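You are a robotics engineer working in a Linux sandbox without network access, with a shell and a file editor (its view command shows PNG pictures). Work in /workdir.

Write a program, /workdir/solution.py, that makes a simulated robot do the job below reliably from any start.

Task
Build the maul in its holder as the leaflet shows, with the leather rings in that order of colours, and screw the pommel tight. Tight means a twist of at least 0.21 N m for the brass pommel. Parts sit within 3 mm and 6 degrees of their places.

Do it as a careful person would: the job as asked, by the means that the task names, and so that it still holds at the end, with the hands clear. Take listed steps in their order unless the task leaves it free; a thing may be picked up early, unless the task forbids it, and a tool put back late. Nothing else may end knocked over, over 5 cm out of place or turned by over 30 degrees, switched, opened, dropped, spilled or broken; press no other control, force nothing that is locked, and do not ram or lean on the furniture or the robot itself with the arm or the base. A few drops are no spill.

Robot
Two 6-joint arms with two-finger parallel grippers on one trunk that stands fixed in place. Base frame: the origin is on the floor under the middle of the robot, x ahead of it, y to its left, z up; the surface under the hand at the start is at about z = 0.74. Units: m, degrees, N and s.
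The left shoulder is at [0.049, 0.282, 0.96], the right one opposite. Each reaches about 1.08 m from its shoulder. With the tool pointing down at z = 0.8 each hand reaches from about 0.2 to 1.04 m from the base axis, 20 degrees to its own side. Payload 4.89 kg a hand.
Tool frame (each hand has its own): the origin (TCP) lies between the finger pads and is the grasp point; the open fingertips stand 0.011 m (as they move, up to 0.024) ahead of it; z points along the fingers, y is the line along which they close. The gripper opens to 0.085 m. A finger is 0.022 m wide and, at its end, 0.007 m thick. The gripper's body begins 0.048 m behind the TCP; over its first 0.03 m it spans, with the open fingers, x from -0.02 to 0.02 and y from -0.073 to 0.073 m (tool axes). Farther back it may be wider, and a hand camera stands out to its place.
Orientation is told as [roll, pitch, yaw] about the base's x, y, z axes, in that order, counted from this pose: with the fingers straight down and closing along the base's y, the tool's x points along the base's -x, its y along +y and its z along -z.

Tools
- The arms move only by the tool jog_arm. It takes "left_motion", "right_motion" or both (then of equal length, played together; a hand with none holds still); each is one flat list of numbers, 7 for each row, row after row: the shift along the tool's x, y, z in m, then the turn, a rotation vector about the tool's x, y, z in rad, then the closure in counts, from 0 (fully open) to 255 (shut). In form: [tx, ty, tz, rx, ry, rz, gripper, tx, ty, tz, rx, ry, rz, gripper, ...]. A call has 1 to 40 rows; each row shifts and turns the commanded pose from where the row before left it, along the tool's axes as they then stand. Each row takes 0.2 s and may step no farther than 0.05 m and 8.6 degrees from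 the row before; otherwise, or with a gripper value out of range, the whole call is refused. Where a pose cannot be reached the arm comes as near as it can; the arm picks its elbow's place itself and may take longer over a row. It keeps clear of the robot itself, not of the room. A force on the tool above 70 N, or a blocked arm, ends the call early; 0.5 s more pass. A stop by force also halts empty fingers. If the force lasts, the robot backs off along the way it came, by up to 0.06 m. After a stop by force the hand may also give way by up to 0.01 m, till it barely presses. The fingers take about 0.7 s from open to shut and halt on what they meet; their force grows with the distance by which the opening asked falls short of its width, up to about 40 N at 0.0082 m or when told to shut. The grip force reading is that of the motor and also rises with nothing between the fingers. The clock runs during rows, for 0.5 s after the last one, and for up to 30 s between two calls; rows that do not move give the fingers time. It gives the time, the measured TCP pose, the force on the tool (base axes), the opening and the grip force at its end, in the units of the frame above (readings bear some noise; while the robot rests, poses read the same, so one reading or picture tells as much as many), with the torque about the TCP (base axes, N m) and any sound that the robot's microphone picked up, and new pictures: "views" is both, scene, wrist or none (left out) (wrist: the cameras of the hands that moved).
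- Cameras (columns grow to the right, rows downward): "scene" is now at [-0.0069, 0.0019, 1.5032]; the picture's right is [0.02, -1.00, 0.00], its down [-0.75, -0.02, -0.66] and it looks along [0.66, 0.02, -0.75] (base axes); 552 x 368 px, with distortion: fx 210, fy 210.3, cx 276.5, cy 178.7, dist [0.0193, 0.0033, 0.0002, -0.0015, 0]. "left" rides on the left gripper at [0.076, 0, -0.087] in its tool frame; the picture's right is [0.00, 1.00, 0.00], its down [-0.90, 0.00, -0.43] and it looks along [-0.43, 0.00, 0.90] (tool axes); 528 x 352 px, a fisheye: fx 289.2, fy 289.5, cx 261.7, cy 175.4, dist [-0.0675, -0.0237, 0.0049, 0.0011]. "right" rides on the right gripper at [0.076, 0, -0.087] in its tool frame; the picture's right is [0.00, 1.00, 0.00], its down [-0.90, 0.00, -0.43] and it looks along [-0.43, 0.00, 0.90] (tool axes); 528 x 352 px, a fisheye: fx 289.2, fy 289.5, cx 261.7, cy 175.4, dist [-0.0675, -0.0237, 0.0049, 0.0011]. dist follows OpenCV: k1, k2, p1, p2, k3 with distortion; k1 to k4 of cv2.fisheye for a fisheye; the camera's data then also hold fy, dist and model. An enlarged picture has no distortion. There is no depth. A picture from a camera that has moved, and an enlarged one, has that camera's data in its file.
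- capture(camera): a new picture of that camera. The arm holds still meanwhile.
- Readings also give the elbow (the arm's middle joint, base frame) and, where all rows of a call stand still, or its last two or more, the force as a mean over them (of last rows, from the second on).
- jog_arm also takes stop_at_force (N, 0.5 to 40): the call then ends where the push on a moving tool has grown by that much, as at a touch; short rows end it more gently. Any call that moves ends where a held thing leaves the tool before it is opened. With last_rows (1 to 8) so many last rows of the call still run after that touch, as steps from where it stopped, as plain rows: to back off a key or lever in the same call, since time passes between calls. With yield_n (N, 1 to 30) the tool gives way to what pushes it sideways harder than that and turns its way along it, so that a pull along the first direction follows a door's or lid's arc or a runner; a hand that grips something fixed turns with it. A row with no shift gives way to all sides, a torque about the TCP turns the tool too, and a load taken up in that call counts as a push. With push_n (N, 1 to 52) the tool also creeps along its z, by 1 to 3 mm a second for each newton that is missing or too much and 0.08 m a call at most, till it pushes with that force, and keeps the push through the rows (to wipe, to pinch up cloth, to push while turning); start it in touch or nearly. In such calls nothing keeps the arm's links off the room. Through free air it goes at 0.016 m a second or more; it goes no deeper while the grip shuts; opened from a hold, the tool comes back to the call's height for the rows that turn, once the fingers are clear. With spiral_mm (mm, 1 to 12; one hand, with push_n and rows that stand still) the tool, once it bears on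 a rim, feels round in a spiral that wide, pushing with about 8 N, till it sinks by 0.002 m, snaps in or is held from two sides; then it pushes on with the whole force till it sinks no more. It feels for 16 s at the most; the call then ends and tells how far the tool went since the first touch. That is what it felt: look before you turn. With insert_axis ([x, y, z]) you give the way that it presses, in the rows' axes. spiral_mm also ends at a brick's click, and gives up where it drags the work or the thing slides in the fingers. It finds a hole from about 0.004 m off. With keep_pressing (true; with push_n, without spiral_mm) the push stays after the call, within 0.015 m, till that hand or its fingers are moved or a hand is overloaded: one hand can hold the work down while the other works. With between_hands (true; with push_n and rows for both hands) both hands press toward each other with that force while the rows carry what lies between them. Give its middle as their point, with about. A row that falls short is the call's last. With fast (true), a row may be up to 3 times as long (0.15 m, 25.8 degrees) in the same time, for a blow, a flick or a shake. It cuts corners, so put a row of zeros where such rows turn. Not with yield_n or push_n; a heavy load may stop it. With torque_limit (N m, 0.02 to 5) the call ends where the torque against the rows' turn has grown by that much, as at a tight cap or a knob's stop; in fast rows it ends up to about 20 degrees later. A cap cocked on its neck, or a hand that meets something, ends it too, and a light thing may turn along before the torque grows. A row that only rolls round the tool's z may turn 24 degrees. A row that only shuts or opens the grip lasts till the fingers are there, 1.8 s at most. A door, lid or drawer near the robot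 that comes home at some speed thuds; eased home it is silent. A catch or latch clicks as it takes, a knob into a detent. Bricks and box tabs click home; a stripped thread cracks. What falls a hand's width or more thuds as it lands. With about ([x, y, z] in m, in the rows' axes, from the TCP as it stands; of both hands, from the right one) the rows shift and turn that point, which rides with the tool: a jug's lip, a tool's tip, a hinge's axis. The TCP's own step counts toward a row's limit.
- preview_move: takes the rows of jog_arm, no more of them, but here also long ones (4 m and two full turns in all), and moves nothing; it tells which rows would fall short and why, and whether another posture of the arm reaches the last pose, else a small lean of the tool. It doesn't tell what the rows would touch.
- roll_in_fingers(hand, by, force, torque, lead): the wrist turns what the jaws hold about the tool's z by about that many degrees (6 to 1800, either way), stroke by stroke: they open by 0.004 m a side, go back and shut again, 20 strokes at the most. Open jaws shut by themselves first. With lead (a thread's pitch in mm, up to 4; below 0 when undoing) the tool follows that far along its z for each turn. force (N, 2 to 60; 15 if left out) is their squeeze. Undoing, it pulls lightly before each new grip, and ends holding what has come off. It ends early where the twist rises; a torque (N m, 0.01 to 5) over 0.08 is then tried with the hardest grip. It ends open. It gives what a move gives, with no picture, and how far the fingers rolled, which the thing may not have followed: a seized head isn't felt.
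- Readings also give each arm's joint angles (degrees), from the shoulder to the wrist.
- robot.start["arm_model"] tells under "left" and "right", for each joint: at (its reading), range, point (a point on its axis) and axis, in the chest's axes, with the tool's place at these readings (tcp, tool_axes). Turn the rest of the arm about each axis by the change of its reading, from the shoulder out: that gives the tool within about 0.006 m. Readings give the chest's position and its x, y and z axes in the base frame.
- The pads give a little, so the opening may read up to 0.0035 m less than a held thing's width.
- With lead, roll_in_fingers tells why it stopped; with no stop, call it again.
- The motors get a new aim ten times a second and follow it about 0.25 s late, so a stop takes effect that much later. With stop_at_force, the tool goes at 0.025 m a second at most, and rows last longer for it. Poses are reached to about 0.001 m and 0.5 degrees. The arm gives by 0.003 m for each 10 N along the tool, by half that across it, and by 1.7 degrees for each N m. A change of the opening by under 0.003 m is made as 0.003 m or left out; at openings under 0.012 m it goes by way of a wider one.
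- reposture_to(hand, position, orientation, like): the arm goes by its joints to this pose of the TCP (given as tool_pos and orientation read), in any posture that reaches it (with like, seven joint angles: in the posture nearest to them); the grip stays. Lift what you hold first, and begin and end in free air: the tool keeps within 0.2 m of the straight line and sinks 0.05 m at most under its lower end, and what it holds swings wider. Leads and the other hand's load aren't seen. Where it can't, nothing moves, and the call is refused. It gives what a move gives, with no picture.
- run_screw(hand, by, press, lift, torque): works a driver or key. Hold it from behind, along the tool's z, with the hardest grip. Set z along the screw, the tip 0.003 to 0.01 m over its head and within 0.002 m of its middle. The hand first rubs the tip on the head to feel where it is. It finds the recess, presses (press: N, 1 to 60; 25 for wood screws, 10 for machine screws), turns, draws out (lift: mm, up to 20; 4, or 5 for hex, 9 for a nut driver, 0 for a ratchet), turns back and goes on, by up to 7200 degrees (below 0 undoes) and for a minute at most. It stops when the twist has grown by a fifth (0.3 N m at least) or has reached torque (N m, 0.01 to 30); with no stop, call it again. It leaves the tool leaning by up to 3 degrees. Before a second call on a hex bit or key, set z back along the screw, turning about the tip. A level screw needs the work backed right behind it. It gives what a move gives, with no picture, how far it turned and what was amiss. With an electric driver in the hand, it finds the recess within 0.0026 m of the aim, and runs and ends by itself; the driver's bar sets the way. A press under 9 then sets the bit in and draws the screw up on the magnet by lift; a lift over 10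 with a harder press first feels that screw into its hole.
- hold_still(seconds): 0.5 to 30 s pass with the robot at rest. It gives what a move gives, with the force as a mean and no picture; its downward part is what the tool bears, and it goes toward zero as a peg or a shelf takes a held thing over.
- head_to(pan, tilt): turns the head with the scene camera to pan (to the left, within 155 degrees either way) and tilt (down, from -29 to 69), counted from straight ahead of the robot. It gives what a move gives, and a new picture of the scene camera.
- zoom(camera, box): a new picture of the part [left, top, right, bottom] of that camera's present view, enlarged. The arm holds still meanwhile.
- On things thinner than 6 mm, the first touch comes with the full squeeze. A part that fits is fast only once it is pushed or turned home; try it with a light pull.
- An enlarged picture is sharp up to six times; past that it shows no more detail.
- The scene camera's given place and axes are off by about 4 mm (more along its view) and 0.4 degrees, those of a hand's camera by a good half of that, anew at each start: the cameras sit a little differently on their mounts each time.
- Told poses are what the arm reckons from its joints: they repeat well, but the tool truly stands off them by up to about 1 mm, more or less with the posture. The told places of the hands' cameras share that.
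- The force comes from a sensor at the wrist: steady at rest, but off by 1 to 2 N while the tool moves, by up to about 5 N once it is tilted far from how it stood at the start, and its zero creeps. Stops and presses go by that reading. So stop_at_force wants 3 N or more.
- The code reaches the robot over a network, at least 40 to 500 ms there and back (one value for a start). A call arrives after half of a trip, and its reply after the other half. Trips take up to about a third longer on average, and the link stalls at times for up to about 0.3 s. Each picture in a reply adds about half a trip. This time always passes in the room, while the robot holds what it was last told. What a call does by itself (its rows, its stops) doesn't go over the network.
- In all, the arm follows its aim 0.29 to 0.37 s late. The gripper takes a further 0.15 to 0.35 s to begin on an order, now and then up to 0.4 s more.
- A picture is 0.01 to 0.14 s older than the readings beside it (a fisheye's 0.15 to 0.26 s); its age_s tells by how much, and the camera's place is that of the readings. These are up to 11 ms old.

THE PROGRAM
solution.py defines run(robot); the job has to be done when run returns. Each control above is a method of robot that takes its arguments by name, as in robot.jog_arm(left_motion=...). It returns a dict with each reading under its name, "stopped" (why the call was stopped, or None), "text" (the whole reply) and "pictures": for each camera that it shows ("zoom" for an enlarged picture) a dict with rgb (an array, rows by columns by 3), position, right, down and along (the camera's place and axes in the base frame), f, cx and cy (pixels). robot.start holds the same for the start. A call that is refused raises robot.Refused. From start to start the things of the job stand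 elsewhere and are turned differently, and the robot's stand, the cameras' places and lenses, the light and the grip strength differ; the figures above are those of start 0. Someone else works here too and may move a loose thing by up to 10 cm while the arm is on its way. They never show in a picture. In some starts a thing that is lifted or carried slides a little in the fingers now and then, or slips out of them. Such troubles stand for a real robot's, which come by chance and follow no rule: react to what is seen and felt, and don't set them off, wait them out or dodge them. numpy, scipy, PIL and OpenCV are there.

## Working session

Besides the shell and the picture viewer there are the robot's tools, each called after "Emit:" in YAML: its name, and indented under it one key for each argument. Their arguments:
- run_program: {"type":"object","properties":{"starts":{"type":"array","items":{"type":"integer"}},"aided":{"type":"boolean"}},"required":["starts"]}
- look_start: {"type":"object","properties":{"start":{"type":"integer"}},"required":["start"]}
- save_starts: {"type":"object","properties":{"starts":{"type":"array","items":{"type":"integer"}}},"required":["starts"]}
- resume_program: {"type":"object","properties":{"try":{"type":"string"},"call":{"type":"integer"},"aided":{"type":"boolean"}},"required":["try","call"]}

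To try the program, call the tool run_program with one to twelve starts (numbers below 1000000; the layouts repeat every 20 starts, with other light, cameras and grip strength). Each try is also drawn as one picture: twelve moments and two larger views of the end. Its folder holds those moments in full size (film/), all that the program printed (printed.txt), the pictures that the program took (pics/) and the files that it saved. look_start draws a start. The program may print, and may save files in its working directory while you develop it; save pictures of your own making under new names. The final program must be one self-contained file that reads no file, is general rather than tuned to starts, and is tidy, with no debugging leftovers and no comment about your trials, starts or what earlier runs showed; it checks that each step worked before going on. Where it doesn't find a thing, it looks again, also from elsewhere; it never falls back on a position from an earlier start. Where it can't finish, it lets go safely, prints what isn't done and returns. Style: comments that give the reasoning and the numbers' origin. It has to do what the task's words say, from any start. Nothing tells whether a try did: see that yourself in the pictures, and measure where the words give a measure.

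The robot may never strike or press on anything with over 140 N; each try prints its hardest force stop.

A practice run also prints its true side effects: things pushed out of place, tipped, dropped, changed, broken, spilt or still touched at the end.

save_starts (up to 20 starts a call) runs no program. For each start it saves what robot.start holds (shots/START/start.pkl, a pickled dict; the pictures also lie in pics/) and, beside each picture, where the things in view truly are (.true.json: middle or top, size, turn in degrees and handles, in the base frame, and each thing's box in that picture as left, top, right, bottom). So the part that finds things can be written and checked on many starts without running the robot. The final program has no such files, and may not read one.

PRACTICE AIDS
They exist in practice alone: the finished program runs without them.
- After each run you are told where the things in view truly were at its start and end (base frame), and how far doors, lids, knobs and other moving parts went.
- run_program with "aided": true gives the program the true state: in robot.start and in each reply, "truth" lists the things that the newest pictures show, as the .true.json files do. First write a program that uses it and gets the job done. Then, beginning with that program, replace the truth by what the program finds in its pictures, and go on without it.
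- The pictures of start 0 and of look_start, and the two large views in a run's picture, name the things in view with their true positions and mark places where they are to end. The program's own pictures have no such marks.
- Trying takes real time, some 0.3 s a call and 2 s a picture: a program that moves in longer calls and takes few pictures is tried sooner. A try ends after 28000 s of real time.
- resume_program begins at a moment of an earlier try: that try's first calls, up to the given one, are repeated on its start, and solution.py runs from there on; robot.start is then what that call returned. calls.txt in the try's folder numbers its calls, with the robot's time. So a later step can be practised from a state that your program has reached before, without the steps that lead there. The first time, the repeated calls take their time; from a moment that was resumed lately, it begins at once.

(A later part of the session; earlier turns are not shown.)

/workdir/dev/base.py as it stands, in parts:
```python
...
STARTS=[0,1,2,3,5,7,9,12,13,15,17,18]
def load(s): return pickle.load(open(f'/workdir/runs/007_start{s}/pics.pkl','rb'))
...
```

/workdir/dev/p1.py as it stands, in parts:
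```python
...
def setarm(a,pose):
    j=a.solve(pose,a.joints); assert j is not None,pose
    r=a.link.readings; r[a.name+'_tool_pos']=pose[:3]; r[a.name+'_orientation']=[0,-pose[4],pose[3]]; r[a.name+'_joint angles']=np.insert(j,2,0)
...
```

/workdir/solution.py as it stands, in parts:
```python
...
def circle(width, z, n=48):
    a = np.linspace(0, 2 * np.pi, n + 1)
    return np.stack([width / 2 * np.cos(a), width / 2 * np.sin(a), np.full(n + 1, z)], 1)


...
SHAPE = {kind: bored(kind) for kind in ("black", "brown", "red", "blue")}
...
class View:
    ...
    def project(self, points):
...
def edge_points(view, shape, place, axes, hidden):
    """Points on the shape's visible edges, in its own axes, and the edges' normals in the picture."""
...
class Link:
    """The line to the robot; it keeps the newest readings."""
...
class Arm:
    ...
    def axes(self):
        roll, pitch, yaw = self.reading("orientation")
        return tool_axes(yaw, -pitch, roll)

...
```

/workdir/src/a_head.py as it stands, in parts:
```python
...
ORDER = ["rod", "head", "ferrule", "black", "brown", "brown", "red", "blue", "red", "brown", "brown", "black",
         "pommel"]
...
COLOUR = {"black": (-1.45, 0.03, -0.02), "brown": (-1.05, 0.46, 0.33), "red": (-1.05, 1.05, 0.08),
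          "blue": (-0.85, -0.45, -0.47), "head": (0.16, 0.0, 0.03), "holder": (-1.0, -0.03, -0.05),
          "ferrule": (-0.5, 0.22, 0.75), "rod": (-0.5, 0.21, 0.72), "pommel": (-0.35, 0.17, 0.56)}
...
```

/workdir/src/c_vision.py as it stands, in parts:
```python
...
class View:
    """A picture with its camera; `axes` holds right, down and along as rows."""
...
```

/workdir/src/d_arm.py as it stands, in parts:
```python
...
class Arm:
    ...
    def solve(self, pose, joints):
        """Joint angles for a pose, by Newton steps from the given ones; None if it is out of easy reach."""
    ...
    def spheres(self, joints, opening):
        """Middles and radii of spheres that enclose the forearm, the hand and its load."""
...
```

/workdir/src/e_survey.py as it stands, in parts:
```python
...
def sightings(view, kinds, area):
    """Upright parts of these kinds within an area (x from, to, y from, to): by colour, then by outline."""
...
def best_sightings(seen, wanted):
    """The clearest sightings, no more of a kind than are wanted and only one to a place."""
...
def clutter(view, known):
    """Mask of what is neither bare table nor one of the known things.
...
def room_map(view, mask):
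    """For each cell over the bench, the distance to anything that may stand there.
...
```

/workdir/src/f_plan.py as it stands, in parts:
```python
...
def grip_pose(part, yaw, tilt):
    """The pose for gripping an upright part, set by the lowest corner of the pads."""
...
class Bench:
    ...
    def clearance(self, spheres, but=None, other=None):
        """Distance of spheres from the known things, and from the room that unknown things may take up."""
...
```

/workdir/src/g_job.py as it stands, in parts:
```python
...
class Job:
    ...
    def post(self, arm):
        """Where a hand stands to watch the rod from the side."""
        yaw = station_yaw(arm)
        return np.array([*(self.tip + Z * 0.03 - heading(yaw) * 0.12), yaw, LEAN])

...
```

```bash
cd /workdir && cat src/g_job.py; cat dev/dbg.py dev/base.py dev/p1.py
```

```text
# ---- The job ----------------------------------------------------------------------------------------
AREA = (0.27, 0.96, -0.48, 0.48)      # the part of the bench that the hands can reach down to
ABOVE_TIP = 0.028                     # from here a hand's own camera still sees the rod past its load
TWIST = 0.30                          # N m: 0.21 is asked for, and the wrist's sensor is good to about 0.03
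WRIST_END = 165.0                     # the last joint's stops are at 175 degrees


class Job:
    def __init__(self, robot):
        self.link = Link(robot)
        self.arms = [Arm(self.link, "left"), Arm(self.link, "right")]
        self.bench, self.head_camera = Bench(), None
        self.taken_from = None        # where the part in hand stood

    @property
    def step(self):
        return len(self.bench.built)

    @property
    def tip(self):
        return self.bench.holder.place + Z * ROD_LENGTH

    def other(self, arm):
        return self.arms[arm is self.arms[0]]

    # -- Moving about
    def park(self, arm):
        goal = park_pose(arm)
        if np.linalg.norm(arm.position - goal[:3]) > 0.01:
            # Straight up is always free, and 1.04 m is above the rod and the leaflets.
            arm.follow([raised(arm.pose, max(0.0, 1.04 - arm.position[2])), goal])

    def travel(self, arm, goal, opening=None):
        width, other = opening or arm.opening, self.other(arm)
        route = self.bench.route(arm, goal, other, width)
        if route is None and other.load is None:
            self.park(other)
            route = self.bench.route(arm, goal, other, width)
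        if route is None:
            raise Trouble(f"the {arm.name} arm has no free way")
        arm.follow(route, opening)

    def post(self, arm):
        """Where a hand stands to watch the rod from the side."""
        yaw = station_yaw(arm)
        return np.array([*(self.tip + Z * 0.03 - heading(yaw) * 0.12), yaw, LEAN])

    def watch(self, arm):
        if np.linalg.norm(arm.pose - self.post(arm)) > 1 or span(arm.position, self.post(arm)) > 0.01 \
                or arm.opening < 0.06:
            self.travel(arm, self.post(arm), 0.075)

    # -- Finding things
    def survey(self):
        """Find the loose parts, and at first the holder, with the head camera."""
        bench = self.bench
        for arm in self.arms:
            self.park(arm)
        if self.head_camera is None:
            self.head_camera = View(self.link.call("head_to", pan=0, tilt=50)["pictures"]["scene"])
        wanted = ORDER[self.step:] + ["holder"] * (bench.holder is None)
        wide = self.link.zoom("scene", self.head_camera, np.vstack([block((0.28, 0.95), (-0.62, 0.62), [TABLE]),
                                                                    [0.95, 0, TABLE + 0.3]]), 92)
        wide.position = wide.position + bench.drift
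        seen = []
        for ys in ((AREA[2], 0.02), (-0.02, AREA[3])):
            corners = block(AREA[:2], (ys[0] - 0.04, ys[1] + 0.04), (TABLE, TABLE + 0.07))
            view = self.link.zoom("scene", self.head_camera, corners, 92)
            view.position = view.position + bench.drift
            seen += sightings(view, set(wanted), (*AREA[:2], *ys))
        if bench.holder:
            seen = [part for part in seen if span(part.place, bench.holder.place) > SOCKET_WIDTH / 2]
        fixed = [bench.holder, *bench.built] if bench.holder else []
        mask = clutter(wide, best_sightings(seen, wanted) + fixed)
        for part in seen:        # one that lies in the midst of other things is likely a drawing or another kit's
            part.support -= 0.25 * sample(mask, wide.project(part.place[None]))[0]
        found = best_sightings(seen, wanted)
        if sum(part.support > 0.75 for part in found) < len(wanted):
            found = self.search(seen, wanted)
        bench.holder = bench.holder or next((part for part in found if part.kind == "holder"), None)
        bench.loose = [part for part in found if part.kind != "holder"]
        if bench.holder is None:
            raise Trouble("the holder was not found")
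        wide.position = wide.position - bench.drift
        bench.room = room_map(wide, clutter(wide, [Part(thing.kind, thing.place - bench.drift, thing.axes)
                                                   for thing in found + fixed]))

    def search(self, seen, wanted):
        """Look from above with the hands' cameras for what the head camera has not made out."""
        for x, arm in itertools.product((0.72, 0.46), self.arms):
            arm.follow([np.array([x - 0.04, 0.2 * arm.side, 1.1, 0, 0])], 0.085)
            area = (x - 0.2, x + 0.2, *sorted((-0.03 * arm.side, 0.42 * arm.side)))
            view = arm.look(block(area[:2], area[2:], [TABLE]))
            seen = seen + [part for part in sightings(view, set(wanted), area)
                           if not self.bench.holder or span(part.place, self.bench.holder.place) > SOCKET_WIDTH / 2]
            self.park(arm)
            if sum(part.support > 0.75 for part in best_sightings(seen, wanted)) == len(wanted):
                break
        return best_sightings(seen, wanted)

    def measure_holder(self):
        """Measure the socket from close by. That also tells how far off the head camera is."""
        bench, guess = self.bench, self.bench.holder
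        for arm in sorted(self.arms, key=lambda arm: -arm.side * guess.place[1]):
            self.travel(arm, np.array([*(guess.place + Z * 0.26), station_yaw(arm), 0]), 0.075)
            view = arm.look(guess.place + circle(SOCKET_WIDTH + 0.06, 0.005))
            fit = locate(view, SHAPE["holder"], guess.place, guess.axes, [(X, 0.028), (Y, 0.028), (Z, 0.002)], [(Z, 8)])
            if fit.support > 0.6:
                bench.drift = (fit.place - guess.place) * [1, 1, 0]
                for part in bench.loose:
                    if not part.close_up:
                        part.place = part.place + bench.drift
                bench.holder = Part("holder", fit.place, fit.axes)
                return
        raise Trouble("the socket could not be measured")

    # -- Taking a part
    def measure(self, arm, part):
        """Measure a loose part from the hand that hovers over it."""
        kind = part.kind
        width, height = SIZE[kind][0], FOOT_HEIGHT if kind == "rod" else SIZE[kind][1]
        view = arm.look(part.place + lathe((width + 0.03, 0), (width + 0.03, height)))
        fit = locate(view, SHAPE[kind], part.place, part.axes, [(X, 0.012), (Y, 0.012), (Z, 0.001)],
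                     [(Z, 30)] if kind == "rod" else (), arm.fingers())
        colour = np.median(sample(view.colours(), view.project(fit.place + top_face(kind))), axis=0)
        if fit.support < 0.5 or kind in RINGS and max(RINGS, key=lambda ring: likeness(colour, ring)) != kind:
            raise Trouble(f"the {NAME[kind]} is no longer where it was seen")
        part.place, part.axes = fit.place, fit.axes

    def take(self, kind):
        """Grip a part of this kind; gives the arm that holds it."""
        bench = self.bench
        depth = self.tip[2] - bench.seat(self.step)[2]
        if kind == "pommel":
            tilts = [(0.0, 0.0)]                       # it is turned by the last joint
        elif kind == "rod":
            tilts = [(0.0, 0.01), (18.0, 0.0)]         # tilted any more, the camera loses sight of its foot
        else:                                          # upright, it would have to slide the last of the way
            tilts = [(LEAN, 0.2 if kind == "head" else 0.012 if depth > 0.064 else -0.005), (0.0, 0.0)]
        opening = grip_width(kind) + (0.03 if kind == "rod" else SPARE)
        for arm, part, pose in bench.grips(self.arms, kind, tilts)[:12]:
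            if bench.route(arm, raised(pose, HOVER), None, opening):
                break
        else:
            raise Trouble(f"no {NAME[kind]} was found within reach")
        self.travel(arm, raised(pose, HOVER), opening)
        self.measure(arm, part)
        goal = grip_pose(part, *pose[3:])[:3]
        if arm.feel([(goal + Z * (HOVER - 0.015), 0.02), (goal + Z * 0.004, 0.04), (goal, 0.002)], 6.0):
            if arm.position[2] - goal[2] > 0.003:
                raise Trouble(f"the {arm.name} hand met something on its way down")
            arm.follow([raised(arm.pose, 0.003)])      # it was the table
        arm.jog([], grip_width(kind) - 0.009)          # 8.2 mm short of the width gives the full 40 N
        bench.loose.remove(part)
        arm.note_load(part)
        self.taken_from = arm.pose
        if not arm.holds():
            raise Trouble(f"the grip missed the {NAME[kind]}")
        return arm

    def put_back(self, arm):
        """Set the load down where it was taken from, and let go of it there."""
        pose = self.taken_from
        arm.follow([raised(arm.pose, max(0.0, self.tip[2] + ABOVE_TIP - arm.carried.place[2]))]
                   if self.bench.built and span(arm.position, self.tip) < 0.05 else [raised(arm.pose, 0.03)])
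        self.travel(arm, raised(pose, 0.03))
        arm.feel([(pose[:3] + Z * 0.01, 0.02), (pose[:3] - Z * 0.004, 0.001)], 4.0)

    def let_go(self, arm, then=()):
        """Open the fingers and draw them straight up until they are above the rod."""
        opening, arm.load = max(arm.opening + 0.004, grip_width(arm.load.kind) + SPARE), None
        arm.follow([raised(arm.pose, max(0.02, self.tip[2] + 0.04 - arm.position[2])), *then], min(opening, 0.085))

    # -- The rod
    def set_rod(self, arm):
        holder = self.bench.holder
        # A hexagon fits every 60 degrees: take the turn that is nearest to the hand's usual one.
        twist = np.degrees(np.arctan2(*(holder.axes @ arm.carried.axes.T)[[1, 0], 0])) + arm.pose[3]
        yaw = station_yaw(arm) + (twist - station_yaw(arm) + 30) % 60 - 30
        hover = holder.place + Z * (SOCKET_DEPTH + 0.008)
        self.travel(arm, arm.pose_for(hover + Z * 0.012, yaw))
        for _ in range(8):
            view = arm.look(holder.place + lathe((SOCKET_WIDTH + 0.012, 0), (SOCKET_WIDTH, 0.04)))
            rod = arm.carried
            foot = locate(view, SHAPE["rod"], rod.place, rod.axes, [(X, 0.012), (Y, 0.012), (Z, 0.006)], [(Z, 6)],
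                          arm.fingers())
            if not arm.holds() or foot.support < 0.55:
                raise Trouble("the rod's foot is not to be seen under the hand")
            # The shaft runs from the foot through the grip, which shows whether it has swung in the fingers.
            along = unit(rod.place + rod.axes[:, 2] * (ROD_LENGTH - 0.02) - foot.place)
            swing = np.cross(foot.axes[:, 2], along)
            rod = Part("rod", foot.place, turn(swing, np.degrees(1)) @ foot.axes)
            arm.note_load(rod)
            socket = locate(view, Shape(SHAPE["holder"].body), holder.place, holder.axes,
                            [(X, 0.004), (Y, 0.004), (Z, 0.0005)], hidden=rod.solids(0.002) + arm.fingers())
            if socket.support < 0.55:
                raise Trouble("the socket is not to be seen round the rod's foot")
            miss = (np.degrees(np.arctan2(*(holder.axes @ rod.axes.T)[[1, 0], 0])) + 30) % 60 - 30
            lean = np.degrees(np.arccos(min(1.0, along[2])))
            if span(rod.place, socket.place) > 0.003 or abs(miss) > 0.6 or lean > 1.0:
                arm.follow([arm.pose_for(socket.place * [1, 1, 0] + hover * Z, arm.pose[3] + miss)])
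                continue
            floor = arm.position + socket.place - rod.place
            arm.feel([(floor + Z * (SOCKET_DEPTH + 0.003), 0.01), (floor - Z * 0.003, 0.0012)], 4.0)
            if arm.position[2] - floor[2] < SOCKET_DEPTH / 2:
                return self.let_go(arm)
            arm.follow([raised(arm.pose, 0.01)])
        raise Trouble("the rod's foot would not go into the socket")

    # -- Parts on the rod
    def compare(self, arm):
        """Where the rod's tip is, counted from the middle of the load's underside.

        Each hand's camera tells the offset across its line of sight; the other hand's also
        tells the height, and whether the load has tipped between the pads.
        """
        kind, other = arm.load.kind, self.other(arm)
        fingers = arm.fingers() + other.fingers()
        bare = min(0.025, self.tip[2] - self.bench.seat(self.step)[2] - 0.002)
        directions, offsets, heights = [], [], []
        for camera in (other, arm):
            part = arm.carried
            view = camera.look(np.vstack([*part.solids(0.008), self.tip + circle(0.02, -bare - 0.003)]))
            across = view.across(self.tip)
            depth = np.cross(across, Z)
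            reach = 0.01 if camera is other else 0.005
            held = locate(view, SHAPE[kind], part.place, part.axes, [(across, reach), (Z, reach), (depth, 0.002)],
                          [(depth, 12)] if camera is other else (), fingers)
            part = Part(kind, held.place, held.axes)
            end = locate(view, rod_end(bare), self.tip, np.eye(3), [(across, 0.007), (Z, 0.002), (depth, 0.001)],
                         hidden=fingers + part.solids())
            if not arm.holds() or held.support < 0.45 or end.support < 0.45:
                raise Trouble(f"the {NAME[kind]} and the rod's tip were not both seen by the {camera.name} camera")
            if camera is other:
                arm.note_load(part)
            directions.append(across[:2])
            offsets.append((end.place - held.place) @ across)
            heights.append(end.place[2] - held.place[2])
        return np.array([*np.linalg.solve(directions, offsets), heights[0]])

    def line_up(self, arm):
        """Hold the load upright over the rod; gives the hand's place at which the two would meet."""
        for _ in range(4):
            offset = self.compare(arm)
            upright = arm.pose_for(arm.carried.place + offset + Z * ABOVE_TIP, station_yaw(arm))
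            if np.hypot(*offset[:2]) < 0.005 and abs(upright[4] - arm.pose[4]) < 2.0:
                return arm.position + offset
            arm.follow([upright])
        raise Trouble(f"the {NAME[arm.load.kind]} could not be lined up with the rod")

    def thread(self, arm):
        """Lead the load down the rod as far as the hand can go."""
        kind = arm.load.kind
        self.travel(arm, arm.pose_for(self.tip + Z * ABOVE_TIP, station_yaw(arm)))
        self.watch(self.other(arm))
        for _ in range(4):
            meet = self.line_up(arm)
            # The pommel's thread begins 4 mm up its bore.
            depth = 0.004 if kind == "pommel" else self.tip[2] - self.bench.seat(self.step)[2]
            deepest = min(depth + 0.003, arm.free_length())
            legs = [(meet + Z * 0.012, 0.02), (meet + Z * 0.003, 0.02), (meet - Z * min(0.005, deepest), 0.0012)]
            if deepest > 0.005:
                legs += [(meet - Z * max(0.005, deepest - 0.006), 0.04), (meet - Z * deepest, 0.0012)]
            stopped = arm.feel(legs)
            if stopped and arm.holds() and 0.006 < meet[2] - arm.position[2] < deepest - 0.008:
                arm.feel([(np.array([*arm.position[:2], meet[2] - deepest]), 0.004)], 12.0)     # it only rubbed
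            if not arm.holds():
                raise Trouble(f"the {NAME[kind]} slipped from the fingers")
            if meet[2] - arm.position[2] > (0.0022 if kind == "pommel" else 0.006):
                return
            arm.follow([raised(arm.pose, meet[2] + ABOVE_TIP - arm.position[2])])
        raise Trouble(f"the {NAME[kind]} would not go on the rod")

    def find_on_rod(self, arm, kind, place, reach):
        """How far above a place on the rod the hand's camera finds this part; None if it does not."""
        shape = SHAPE[kind]
        if kind == "rod":
            shape, place = rod_end(0.03), place + Z * ROD_LENGTH
        view = arm.look(place + np.vstack([shape.body * [1.4, 1.4, 1] + Z * z for z in (-reach, reach)]))
        across = view.across(place)
        rod = [self.bench.holder.place + lathe((0.013, place[2] + SIZE[kind][1] - self.bench.holder.place[2]),
                                               (0.013, ROD_LENGTH))] if kind not in ("rod", "pommel") else []
        fit = locate(view, shape, place, np.eye(3), [(across, 0.004), (Z, reach), (np.cross(across, Z), 0.001)],
                     hidden=rod + self.arms[0].fingers() + self.arms[1].fingers())
        return fit.place[2] - place[2] if fit.support > 0.5 else None

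    def is_seated(self, first):
        """Whether the part of this step is seen at its seat, by one hand or else by the other."""
        for arm in (first, self.other(first)):
            self.watch(arm)
            height = self.find_on_rod(arm, ORDER[self.step], self.bench.seat(self.step), 0.004)
            if height is not None and abs(height) < 0.003:
                return True
        return False

    # -- The pommel
    def pommel_gap(self, arm):
        """The gap between the pommel and the top ring, as the watching hand sees it."""
        seat = self.bench.seat(len(ORDER) - 1)
        ring = self.find_on_rod(arm, ORDER[-2], seat - Z * RING_HEIGHT, 0.003)
        pommel = self.find_on_rod(arm, "pommel", seat + Z * 0.005, 0.009)
        if pommel is None:
            raise Trouble("the pommel is not to be seen on the rod")
        return pommel + 0.005 - (ring or 0.0)

    def screw(self, arm):
        """Run the pommel down in long strokes of the wrist, then tighten it."""
        width, other = SIZE["pommel"][0], self.other(arm)
        gap = self.pommel_gap(other)
        left = (gap - 0.0008) / (PITCH / 1000) * 360        # short of the ring by what the gap is good to
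        while left > 30:
            stroke = min(left, WRIST_END - arm.joints[5])
            stopped = arm.roll(stroke, PITCH, opening=width - 0.006, torque_limit=0.12)
            left = 0 if stopped else left - stroke
            arm.roll(-arm.joints[5] - (WRIST_END if left > 30 else 90), opening=width + 0.008)
        if self.pommel_gap(other) > 0.003:
            raise Trouble("the pommel did not follow the thread")
        for _ in range(3):
            reply = self.link.call("roll_in_fingers", hand=arm.name, by=720, lead=PITCH, torque=TWIST, force=20)
            arm.aim, arm.aim_axes = arm.position, arm.axes
            if "rose to the torque" in (reply["stopped"] or ""):
                return self.let_go(arm)
        raise Trouble("the pommel did not come tight")

    # -- All steps
    def add(self, kind):
        arm = self.take(kind)
        if kind == "rod":
            self.set_rod(arm)
        else:
            self.thread(arm)
            if kind == "pommel":
                self.screw(arm)
            else:
                self.let_go(arm, [self.post(arm)])
        if not self.is_seated(self.other(arm)):
            raise Trouble(f"the {NAME[kind]} is not at its seat")

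    def clear_hands(self):
        """After a trouble: set down what is still held, and take the hands out of the way."""
        for arm in self.arms:
            if arm.holds():
                self.put_back(arm)
            if arm.load:
                self.let_go(arm)

    def build(self):
        for arm in self.arms:
            self.park(arm)
            arm.calibrate()
        self.survey()
        self.measure_holder()
        for kind in ORDER:
            for attempt in range(6):
                try:
                    if attempt:
                        self.clear_hands()
                        if kind != "pommel" and self.is_seated(self.arms[0]):
                            break
                        self.survey()
                    self.add(kind)
                    break
                except Trouble as trouble:
                    print(f"Step {self.step + 1}, {NAME[kind]}: {trouble}.")
            else:
                raise Trouble(f"the {NAME[kind]} could not be fitted")
            self.bench.built.append(Part(kind, self.bench.seat(self.step), np.eye(3)))


def run(robot):
    job = Job(robot)
    try:
        job.build()
        print("The maul is built and its pommel is tight.")
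    except Trouble as trouble:
        print(f"Not finished: {trouble}. Still to do: {', '.join(NAME[kind] for kind in ORDER[job.step:])}.")
    try:
        job.clear_hands()
        for arm in job.arms:
            job.park(arm)
    except Trouble as trouble:
        print(f"The hands could not be taken clear: {trouble}.")

# ======== development only ========
import pickle, os, time
np.set_printoptions(precision=2, suppress=True, linewidth=160)
_locate = locate; _N=[0]; _LOG=[]; _QUIET=[False]
def _name(shape):
    for k,v in SHAPE.items():
        if v is shape: return k
    return 'pads' if shape.body is None else 'other'
def overlay(view, shape, fit, hidden, place=None, axes=None):
    im=np.ascontiguousarray(view.rgb[...,::-1]).copy()
    for p,a,col in ((place,axes,(255,0,255)),(fit.place,fit.axes,(0,255,0))):
        if p is None: continue
        pts,_=edge_points(view,shape,p,a,hidden)
        for u in view.project(p+pts@a.T)[::(4 if col[0] else 1)]: cv2.circle(im,tuple(int(round(x*8)) for x in u),7,col,-1,shift=3)
    return im
def locate(view, shape, place, axes, shifts, turns=(), hidden=()):
    fit=_locate(view, shape, place, axes, shifts, turns, hidden)
    if view.focal[0]>0 and view.position[2]<1.4:
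        _N[0]+=1; n=_name(shape)
        print(f'   fit{_N[0]:03d} {n} sup {fit.support:.2f} at',fit.place*1000,'d',(fit.place-place)*1000,'rot',Rotation.from_matrix(fit.axes@axes.T).as_rotvec(degrees=True))
        cv2.imwrite(f'fit{_N[0]:03d}_{n}.jpg',overlay(view,shape,fit,hidden,place,axes),[cv2.IMWRITE_JPEG_QUALITY,88])
        v=dict(view.__dict__); v.pop('image'); v['rgb']=cv2.imencode('.png',v['rgb'])[1]
        with open('fits.pkl','ab') as f: pickle.dump((_N[0],n,v,dict(shape.__dict__),place,axes,shifts,turns,list(hidden),dict(fit.__dict__)),f)
    return fit
_call=Link.call; _C=[0]
def _logged(self, tool, **kw):
    r=_call(self, tool, **kw); _C[0]+=1
    if tool not in('zoom','capture'):
        h='left' if 'left_motion' in kw or kw.get('hand')=='left' else 'right'
        extra={k:v for k,v in kw.items() if 'motion' not in k}
        known=('time_s','left','right','chest','head pan','truth')
        more=[l for l in r['text'].split('\n') if not l.startswith(known)]
        print(f"#{_C[0]} {r.get('time_s')} {tool[:4]} {h[0]}",np.array(r[h+'_tool_pos'])*1000,r[h+'_orientation'],'F',r.get(h+'_mean force',r[h+'_wrist_force']),'T',r[h+'_ft_torque'],'w',r[h+'_grip_width'],r[h+'_finger_force'],extra or '',r['stopped'] or '',more or '')
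    return r
Link.call=_logged
def truth(link,name):
    t=link.readings['truth']; t=t['things'] if isinstance(t,dict) else t
    return [x for x in t if name in x['name']]
import glob,pickle,sys,time
src=''.join(open(f).read() for f in sorted(glob.glob('/workdir/src/[a-z]_*.py')))
exec(compile(src,'src','exec'))
sys.path.insert(0,'/workdir/dev'); from mont import mont
np.set_printoptions(precision=2, suppress=True, linewidth=160)
STARTS=[0,1,2,3,5,7,9,12,13,15,17,18]

def load(s): return pickle.load(open(f'/workdir/runs/007_start{s}/pics.pkl','rb'))
def true_parts(t):
    out=[]
    for x in t:
        n=x['name']; w=round(x['size'][0]*1000)
        k={'core rod':'rod','maul head':'head','brass ferrule':'ferrule','brass pommel':'pommel'}.get(n) or ({31:'black',34:'brown',36:'red',37:'blue'}.get(w) if n=='leather ring' else None)
        if k: out.append((k,np.array([*x['centre'][:2],x['foot_top_z'][0]])))
    return out
exec(open('/workdir/dev/base.py').read())
class R: start=pickle.load(open('/workdir/shots/0/start.pkl','rb'))
def setarm(a,pose):
    j=a.solve(pose,a.joints); assert j is not None,pose
    r=a.link.readings; r[a.name+'_tool_pos']=pose[:3]; r[a.name+'_orientation']=[0,-pose[4],pose[3]]; r[a.name+'_joint angles']=np.insert(j,2,0)
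for s in STARTS:
    d=load(s); t0=time.time(); seen=[]
    for i,area in enumerate([(0.55,0.93,-0.02,0.45),(0.55,0.93,-0.45,0.02),(0.28,0.58,-0.02,0.45),(0.28,0.58,-0.45,0.02)]):
        seen+=sightings(View(d[f't{i}']),list(COLOUR),area)
    parts=best_sightings(seen,ORDER+['holder']); v=View(d['wide'])
    J=Job(R); b=J.bench; b.room=room_map(v,clutter(v,parts)); b.holder=[p for p in parts if p.kind=='holder'][0]; b.loose=[p for p in parts if p.kind!='holder']
    for a in J.arms: setarm(a,J.post(a))
    out=[]; t0=time.time()
    for k in ORDER:
        depth=J.tip[2]-b.seat(J.step)[2]
        tilts=[(0.,0.)] if k=='pommel' else [(0.,.01),(18.,0.)] if k=='rod' else [(LEAN, 0.2 if k == "head" else 0.012 if depth > 0.064 else -0.005), (0.0, 0.0)]
        g=b.grips(J.arms,k,tilts)
        if not g: out.append(k+' NONE'); continue
        a,p,pose=g[0]; o=J.other(a); op=grip_width(k)+SPARE
        kn,un=b.clearance(a.spheres(a.solve(pose,a.joints),op),but=p)
        r=b.route(a,raised(pose,HOVER),o,op); fl='' if r else 'P' if b.route(a,raised(pose,HOVER),None,op) else 'X'
        setarm(a,pose); a.link.readings[a.name+'_grip_width']=grip_width(k); b.loose.remove(p); a.note_load(p)
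        goal=a.pose_for(b.holder.place+Z*0.031 if k=='rod' else J.tip+Z*ABOVE_TIP,station_yaw(a))
        r=b.route(a,goal,o,grip_width(k)); fl+='' if r else 'p' if b.route(a,goal,None,grip_width(k)) else 'x'
        out.append(f"{k[:3]}{a.name[0].upper()}{pose[3]:.0f}/{pose[4]:.0f}({kn*1000:.0f},{un*1000:.0f}){fl}")
        a.load=None; setarm(a,J.post(a)); b.built.append(Part(k,b.seat(J.step),np.eye(3)))
    print(s,' '.join(out),round(time.time()-t0))
```

View /workdir/start0/pics/000_scene.png

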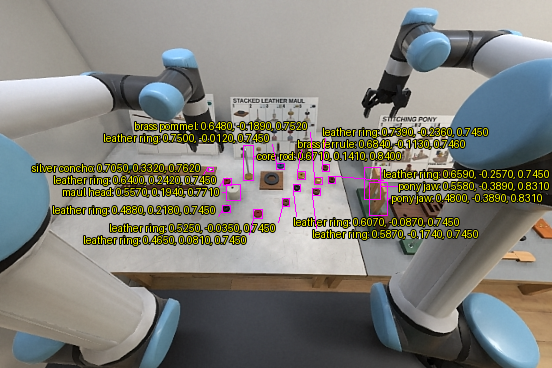

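```bash
cd /workdir && time python3 dev/p1.py; ls runs; cat dev/mont.py; cat shots/0/pics/*scene*.true.json | head -c 2500
```

```text
0 rodL-45/0(130,77) heaL-45/36(48,37) ferR-15/36(18,15) blaL-30/36(87,31) broL-45/36(28,88)Pp broL-45/36(24,102)Pp redL-45/36(106,24) bluR15/36(-9,20) redL-45/0(87,73) broL-45/36(8,21)Pp broL0/36(31,2)Pp blaL-45/0(13,132)P pomL-45/0(19,57)Pp 4
1 rodL-45/0(181,164)P heaL-15/36(19,68)Pp ferL-45/36(17,114) blaL-30/36(35,37) broL-45/36(28,43) broL-45/36(68,51) redL-45/36(126,145) bluL-45/36(28,152)Pp redL-45/0(116,22) broL-45/0(25,51)P broL-45/0(91,50)Pp blaL-45/0(48,27)P pomL-45/0(20,133)Pp 4
2 rodL30/0(159,10) heaL-45/36(42,69)p ferR-15/36(51,18) blaL60/36(16,49)P broL-45/36(77,39) broL-45/36(14,110)Pp redL-45/36(50,31) bluL-45/36(56,91)Pp redL-60/36(8,13) broL-45/0(31,56)Pp broL-15/36(14,117)Pp blaL-60/0(8,105) pomL-45/0(32,119) 4
3 rodR30/0(222,19) heaR-15/36(37,39) ferL15/36(24,-10)P blaL-90/36(12,13) broL-45/36(41,50) broL-45/36(14,47) redL-45/36(104,67) bluR-60/36(24,31) redL-45/0(24,214)P broR45/0(71,29) broR45/0(14,-1) blaL-15/36(28,-10)Pp pommel NONE 3
5 rodR45/0(150,117) heaL-90/36(155,44) ferR-30/36(30,20) blaL-45/36(19,169)Pp broL-45/36(16,114)p broR-45/36(76,22) redL-45/36(89,17) bluR-60/36(38,13) redL-60/0(14,106) broL0/0(15,25) broL-45/0(38,75)Pp blaL-60/36(10,18) pomR30/0(16,85)p 3
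7 rodR45/0(152,94) heaL-45/36(53,50) ferR0/0(6,20) blaR0/36(49,25) broR45/36(36,112) broR30/36(19,30) redR0/36(17,34) bluL-60/36(43,18)Pp redL-45/0(27,152) broL-45/0(50,16) broR-45/36(27,35) blaL-45/0(83,81) pomR45/0(95,26) 3
9 rodR45/0(160,70) heaL-45/36(53,78) ferL30/36(16,93)Pp blaL-90/36(59,15) broL-60/36(57,27) broL-45/36(49,69) redL-45/36(32,31) bluL-45/36(23,96) redL-45/0(180,127) broL-75/0(13,18) broL-45/0(41,85)Pp blaR45/0(48,61) pomL-45/0(163,148)Pp 3
12 rodR15/0(186,18) heaL-45/36(103,33) ferL-45/36(52,71)Pp blaL60/36(24,18) broL-45/36(33,69) broL-45/36(28,165) redL-45/36(40,99) bluL-45/36(16,111)P redR45/0(14,68) broL-45/0(31,205)Pp broL-45/0(135,157)Pp blaR-30/36(19,29) pomL-30/0(18,-6) 3
13 rodR45/0(158,59) heaL-45/36(56,56) ferL30/36(7,12)Xx blaL-45/36(59,67) broL-45/36(38,154) broL-45/36(44,140)Pp redL-45/36(77,214) bluL-120/0(17,29) redL-45/0(56,260)Pp broR15/0(15,30) broL-45/0(27,51)Xx blaL-45/36(170,20)Pp pomR45/0(65,21) 3
15 rodR45/0(141,157) heaL0/36(76,24) ferR-60/36(17,16) blaR45/36(65,137) broL-45/36(103,22) broR-15/36(68,18) redL-45/36(26,44) bluL-45/36(58,37)Pp redL-45/0(32,115) broR60/0(15,21) broL-45/36(-7,30) blaL-45/0(30,173) pomL-45/0(5,111)P 3
17 rodR45/0(145,24) heaR45/36(50,25) ferL-45/36(20,58)Pp blaL-60/36(13,55) broL-45/36(96,42) broL-45/36(32,21) redR30/36(46,17) bluL0/36(14,105)p redR45/0(61,51) broR-30/36(14,33) broR-90/36(19,19) blaR90/0(3,32) pomL-45/0(9,58)X 3
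18 rodL-45/0(143,214)P heaL-45/36(35,65) ferR-75/36(21,45) blaL-45/36(60,21) broL-45/36(32,85) broR-15/36(54,18) redL-30/36(107,39) bluR-30/36(111,26) redL-45/0(19,113) broL-45/0(37,67)Pp broL-15/0(8,8) blaR45/0(16,44) pomR45/0(26,35) 3
002_start1
003_start0
004_start0
005_start0
006_start0
007_start0
007_start1
007_start12
007_start13
007_start15
007_start17
007_start18
007_start2
007_start3
007_start5
007_start7
007_start9
008_start0
008_start13
008_start9
009_start0
010_start0
011_start0
012_start0
import sys, cv2, numpy as np, os
def mont(files, out, cols=3, size=528):
    ims=[]
    for f in files:
        im=cv2.imread(f) if isinstance(f,str) else f
        s=size/max(im.shape[:2]); im=cv2.resize(im,None,fx=s,fy=s,interpolation=cv2.INTER_AREA if s<1 else cv2.INTER_CUBIC)
        ims.append(im)
        if isinstance(f,str): cv2.putText(im,os.path.basename(f)[:-4],(4,16),0,0.5,(0,255,255),1)
    rows=[]
    for k in range(0,len(ims),cols):
        r=ims[k:k+cols]; H=max(i.shape[0] for i in r)
        c=np.zeros((H,size*cols,3),np.uint8)
        for j,i in enumerate(r): c[:i.shape[0],j*size:j*size+i.shape[1]]=i
        rows.append(c)
    cv2.imwrite(out,np.vstack(rows))
if __name__=='__main__':
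    run=sys.argv[1]; cols=int(sys.argv[2]); size=int(sys.argv[3])
    import glob
    d=glob.glob(f'/workdir/runs/{run}*')[0]
    fs=[]
    for a in sys.argv[4:]: fs+=sorted(glob.glob(f'{d}/pics/{a}*.png')) or sorted(glob.glob(f'{d}/{a}*.png')) or sorted(glob.glob(f'{d}/{a}*.jpg'))
    mont(fs,'/workdir/pics/v.png',cols,size)
{"time_s": 0.0, "things": [{"name": "core rod", "centre": [0.671, 0.141, 0.84], "size": [0.042, 0.036, 0.199], "yaw": -3.0, "tilt": 0, "foot_top_z": [0.74, 0.939], "box": [243, 145, 253, 180]}, {"name": "maul head", "centre": [0.557, 0.194, 0.771], "size": [0.054, 0.054, 0.062], "yaw": -12.0, "tilt": 0, "foot_top_z": [0.74, 0.802], "box": [226, 184, 240, 200]}, {"name": "brass ferrule", "centre": [0.684, -0.113, 0.746], "size": [0.039, 0.039, 0.012], "yaw": 171.0, "tilt": 0, "foot_top_z": [0.74, 0.752], "box": [297, 171, 305, 179]}, {"name": "leather ring", "centre": [0.607, -0.087, 0.745], "size": [0.031, 0.031, 0.011], "yaw": -33.0, "tilt": 0, "foot_top_z": [0.74, 0.751], "box": [293, 184, 300, 191]}, {"name": "leather ring", "centre": [0.525, -0.035, 0.745], "size": [0.034, 0.034, 0.011], "yaw": -28.0, "tilt": 0, "foot_top_z": [0.74, 0.751], "box": [282, 198, 289, 206]}, {"name": "leather ring", "centre": [0.587, -0.174, 0.745], "size": [0.034, 0.034, 0.011], "yaw": -97.0, "tilt": 0, "foot_top_z": [0.74, 0.751], "box": [312, 188, 320, 195]}, {"name": "leather ring", "centre": [0.64, 0.242, 0.745], "size": [0.036, 0.036, 0.011], "yaw": 89.0, "tilt": 0, "foot_top_z": [0.74, 0.751], "box": [223, 178, 231, 185]}, {"name": "leather ring", "centre": [0.75, -0.012, 0.745], "size": [0.037, 0.037, 0.011], "yaw": -103.0, "tilt": 0, "foot_top_z": [0.74, 0.751], "box": [276, 163, 284, 169]}, {"name": "leather ring", "centre": [0.465, 0.081, 0.745], "size": [0.036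, 0.036, 0.011], "yaw": -145.0, "tilt": 0, "foot_top_z": [0.74, 0.751], "box": [253, 209, 262, 218]}, {"name": "leather ring", "centre": [0.739, -0.236, 0.745], "size": [0.034, 0.034, 0.011], "yaw": -126.0, "tilt": 0, "foot_top_z": [0.74, 0.751], "box": [322, 164, 329, 171]}, {"name": "leather ring", "centre": [0.659, -0.257, 0.745], "size": [0.034, 0.034, 0.011], "yaw": 123.0, "tilt": 0, "foot_top_z": [0.74, 0.751], "box": [328, 176, 335, 183]}, {"name": "leather ring", "centre": [0.488, 0.218, 0.745], "size": [0.031, 0.031, 0.011], "yaw": 24.0, "tilt": 0, "foot_top_z": [0.74, 0.751], "box": [222, 205, 230, 212]}, {"name": "brass pommel", "centre": [0.648, -0.189, 0.752], "size": [0.032, 0.032, 0.024], "yaw": 16.0, "tilt": 0, "foot_top_z": [0.74, 0.764], "box": [314, 177, 322, 184]}, {"name": "pony jaw", "centre": [0.558, -0.389, 0.831], "size": [0.028, 0.044, 0.168], "yaw": -90.0, "tilt": 0, "foot_top_z": [0.747, 0.915], "box": [364, 167, 380, 199]}, {"name": "silver concho", "centre": [0.705, 0.332, 0.76
real	1m29.592s
user	1m29.404s
sys	0m0.827s
```

```bash
cd /workdir && cat > dev/p2.py <<'EOF'
exec(open('/workdir/dev/p1.py').read().split('for s in STARTS')[0])
s=0
d=load(s); seen=[]
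for i,area in enumerate([(0.55,0.93,-0.02,0.45),(0.55,0.93,-0.45,0.02),(0.28,0.58,-0.02,0.45),(0.28,0.58,-0.45,0.02)]):
    seen+=sightings(View(d[f't{i}']),list(COLOUR),area)
parts=best_sightings(seen,ORDER+['holder']); v=View(d['wide'])
J=Job(R); b=J.bench; b.room=room_map(v,clutter(v,parts)); b.holder=[p for p in parts if p.kind=='holder'][0]; b.loose=[p for p in parts if p.kind!='holder']
for a in J.arms: setarm(a,J.post(a)); print(a.joints, a.limits.T)
for p in b.loose:
    if p.kind!='brown': continue
    print(p.place)
    for a in J.arms:
        o=[]
        for yaw in range(-90,91,15):
            pose=grip_pose(p,yaw,36.); j=a.solve(pose,a.joints)
            o.append(f'{yaw}:'+('-' if j is None else '%.0f,%.0f'%tuple(1000*np.array(b.clearance(a.spheres(j,0.048),but=p)))))
        print('  ',a.name,' '.join(o))
m=clutter(v,parts); im=v.rgb[...,::-1].copy(); im[m>0,2]=255; cv2.imwrite('pics/v.png',im)
EOF
python3 dev/p2.py
```

```text
[  8.     6.23 124.47 160.79  69.28 -31.42] [[-170.  -95.    2.  -66. -170. -175.]
 [ 170.  112.  164.  273.  170.  175.]]
[ 18.41  12.21 117.99 163.18  74.73 -22.04] [[-170.  -95.    2.  -66. -170. -175.]
 [ 170.  112.  164.  273.  170.  175.]]
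[ 0.66 -0.24  0.74]
   left -90:23,39 -75:27,32 -60:19,26 -45:12,21 -30:7,10 -15:7,-6 0:9,-23 15:12,-49 30:17,-86 45:21,-111 60:- 75:- 90:-
   right -90:23,-10 -75:27,-22 -60:19,-33 -45:12,-54 -30:7,-82 -15:7,-85 0:9,-79 15:12,-82 30:17,-86 45:21,-110 60:26,-111 75:33,-111 90:31,-111
[ 0.74 -0.22  0.74]
   left -90:-10,-1 -75:4,8 -60:22,23 -45:21,40 -30:12,33 -15:15,18 0:31,2 15:32,-26 30:32,-71 45:- 60:- 75:- 90:-
   right -90:31,-1 -75:22,-7 -60:23,-23 -45:21,-40 -30:12,-69 -15:15,-93 0:31,-101 15:32,-94 30:32,-100 45:31,-95 60:26,-106 75:24,-117 90:26,-99
[ 0.59 -0.16  0.74]
   left -90:9,119 -75:14,113 -60:18,107 -45:24,102 -30:31,90 -15:35,75 0:34,62 15:26,40 30:20,4 45:15,-27 60:11,-57 75:6,-73 90:4,-78
   right -90:9,52 -75:14,50 -60:18,34 -45:24,9 -30:31,-18 -15:35,-46 0:34,-75 15:27,-93 30:20,-85 45:15,-95 60:11,-68 75:6,-73 90:4,-78
[ 0.53 -0.02  0.74]
   left -90:23,106 -75:24,85 -60:24,80 -45:28,88 -30:32,83 -15:36,87 0:41,102 15:48,127 30:49,135 45:46,106 60:40,88 75:35,69 90:31,60
   right -90:23,106 -75:24,85 -60:23,80 -45:28,92 -30:32,101 -15:36,76 0:41,48 15:48,17 30:49,-14 45:46,-43 60:40,-69 75:35,-79 90:31,-83
```

```bash
cd /workdir && cat > dev/dbg.py <<'EOF'
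# ======== development only ========
import pickle, os, time, builtins, traceback
np.set_printoptions(precision=2, suppress=True, linewidth=200)
def log(*a):
    with open('log.txt','a') as f: builtins.print(*a,file=f)
def print(*a):
    builtins.print(*a); log('>>',*a)
_locate = locate; _N=[0]; _QUIET=[False]
def _name(shape):
    for k,v in SHAPE.items():
        if v is shape: return k
    return 'pads' if shape.body is None else 'other'
def overlay(view, shape, fit, hidden, place=None, axes=None):
    im=np.ascontiguousarray(view.rgb[...,::-1]).copy()
    for p,a,col in ((place,axes,(255,0,255)),(fit.place,fit.axes,(0,255,0))):
        if p is None: continue
        pts,_=edge_points(view,shape,p,a,hidden)
        for u in view.project(p+pts@a.T)[::(4 if col[0] else 1)]: cv2.circle(im,tuple(int(round(x*8)) for x in u),7,col,-1,shift=3)
    return im
def locate(view, shape, place, axes, shifts, turns=(), hidden=()):
    fit=_locate(view, shape, place, axes, shifts, turns, hidden)
    if not _QUIET[0]:
        _N[0]+=1; n=_name(shape)
        log(f'   fit{_N[0]:03d} {n} sup {fit.support:.2f} at',fit.place*1000,'d',(fit.place-place)*1000,'rot',Rotation.from_matrix(fit.axes@axes.T).as_rotvec(degrees=True))
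        cv2.imwrite(f'fit{_N[0]:03d}_{n}.jpg',overlay(view,shape,fit,hidden,place,axes),[cv2.IMWRITE_JPEG_QUALITY,85])
        v=dict(view.__dict__); v.pop('image'); v['rgb']=cv2.imencode('.png',v['rgb'])[1]
        with open('fits.pkl','ab') as f: pickle.dump((_N[0],n,v,dict(shape.__dict__),place,axes,shifts,turns,list(hidden),dict(fit.__dict__)),f)
    return fit
_sightings=sightings
def sightings(view,*a,**k):
    _QUIET[0]=True
    try: r=_sightings(view,*a,**k)
    finally: _QUIET[0]=False
    log('   seen',' '.join(f'{p.kind}({p.place[0]*1000:.0f},{p.place[1]*1000:.0f}){p.support:.2f}' for p in r))
    return r
_call=Link.call; _C=[0]
def _logged(self, tool, **kw):
    r=_call(self, tool, **kw); _C[0]+=1
    if tool not in('zoom','capture'):
        h='left' if 'left_motion' in kw or kw.get('hand')=='left' else 'right'
        extra={k:v for k,v in kw.items() if 'motion' not in k}
        known=('time_s','left','right','chest','head pan','truth')
        more=[l for l in r['text'].split('\n') if not l.startswith(known)]
        log(f"#{_C[0]} {r.get('time_s')} {tool[:4]} {h[0]}",np.array(r[h+'_tool_pos'])*1000,r[h+'_orientation'],'F',r.get(h+'_mean force',r[h+'_wrist_force']),'T',r[h+'_ft_torque'],'w',r[h+'_grip_width'],r[h+'_finger_force'],extra or '',r['stopped'] or '',more or '')
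    return r
Link.call=_logged
def _wrap(cls,name):
    f=getattr(cls,name)
    def g(self,*a,**k):
        log(f'-- {name}',*[getattr(x,'name',None) or getattr(x,'kind',None) or x for x in a if isinstance(x,(str,Arm,Part))])
        return f(self,*a,**k)
    setattr(cls,name,g)
for _n in ('survey','search','take','put_back','set_rod','thread','is_seated','screw','clear_hands'):
    if hasattr(Job,_n): _wrap(Job,_n)
_run=run
def run(robot):
    try: _run(robot)
    except Exception:
        log(traceback.format_exc()); raise
EOF
cat > mk.sh <<'EOF'
#!/bin/sh
cd /workdir; cat src/[a-z]_*.py "$@" > solution.py; python3 -c "import ast;ast.parse(open('/workdir/solution.py').read())"
EOF
chmod +x mk.sh; ./mk.sh dev/dbg.py
```

```text
(no output)
```

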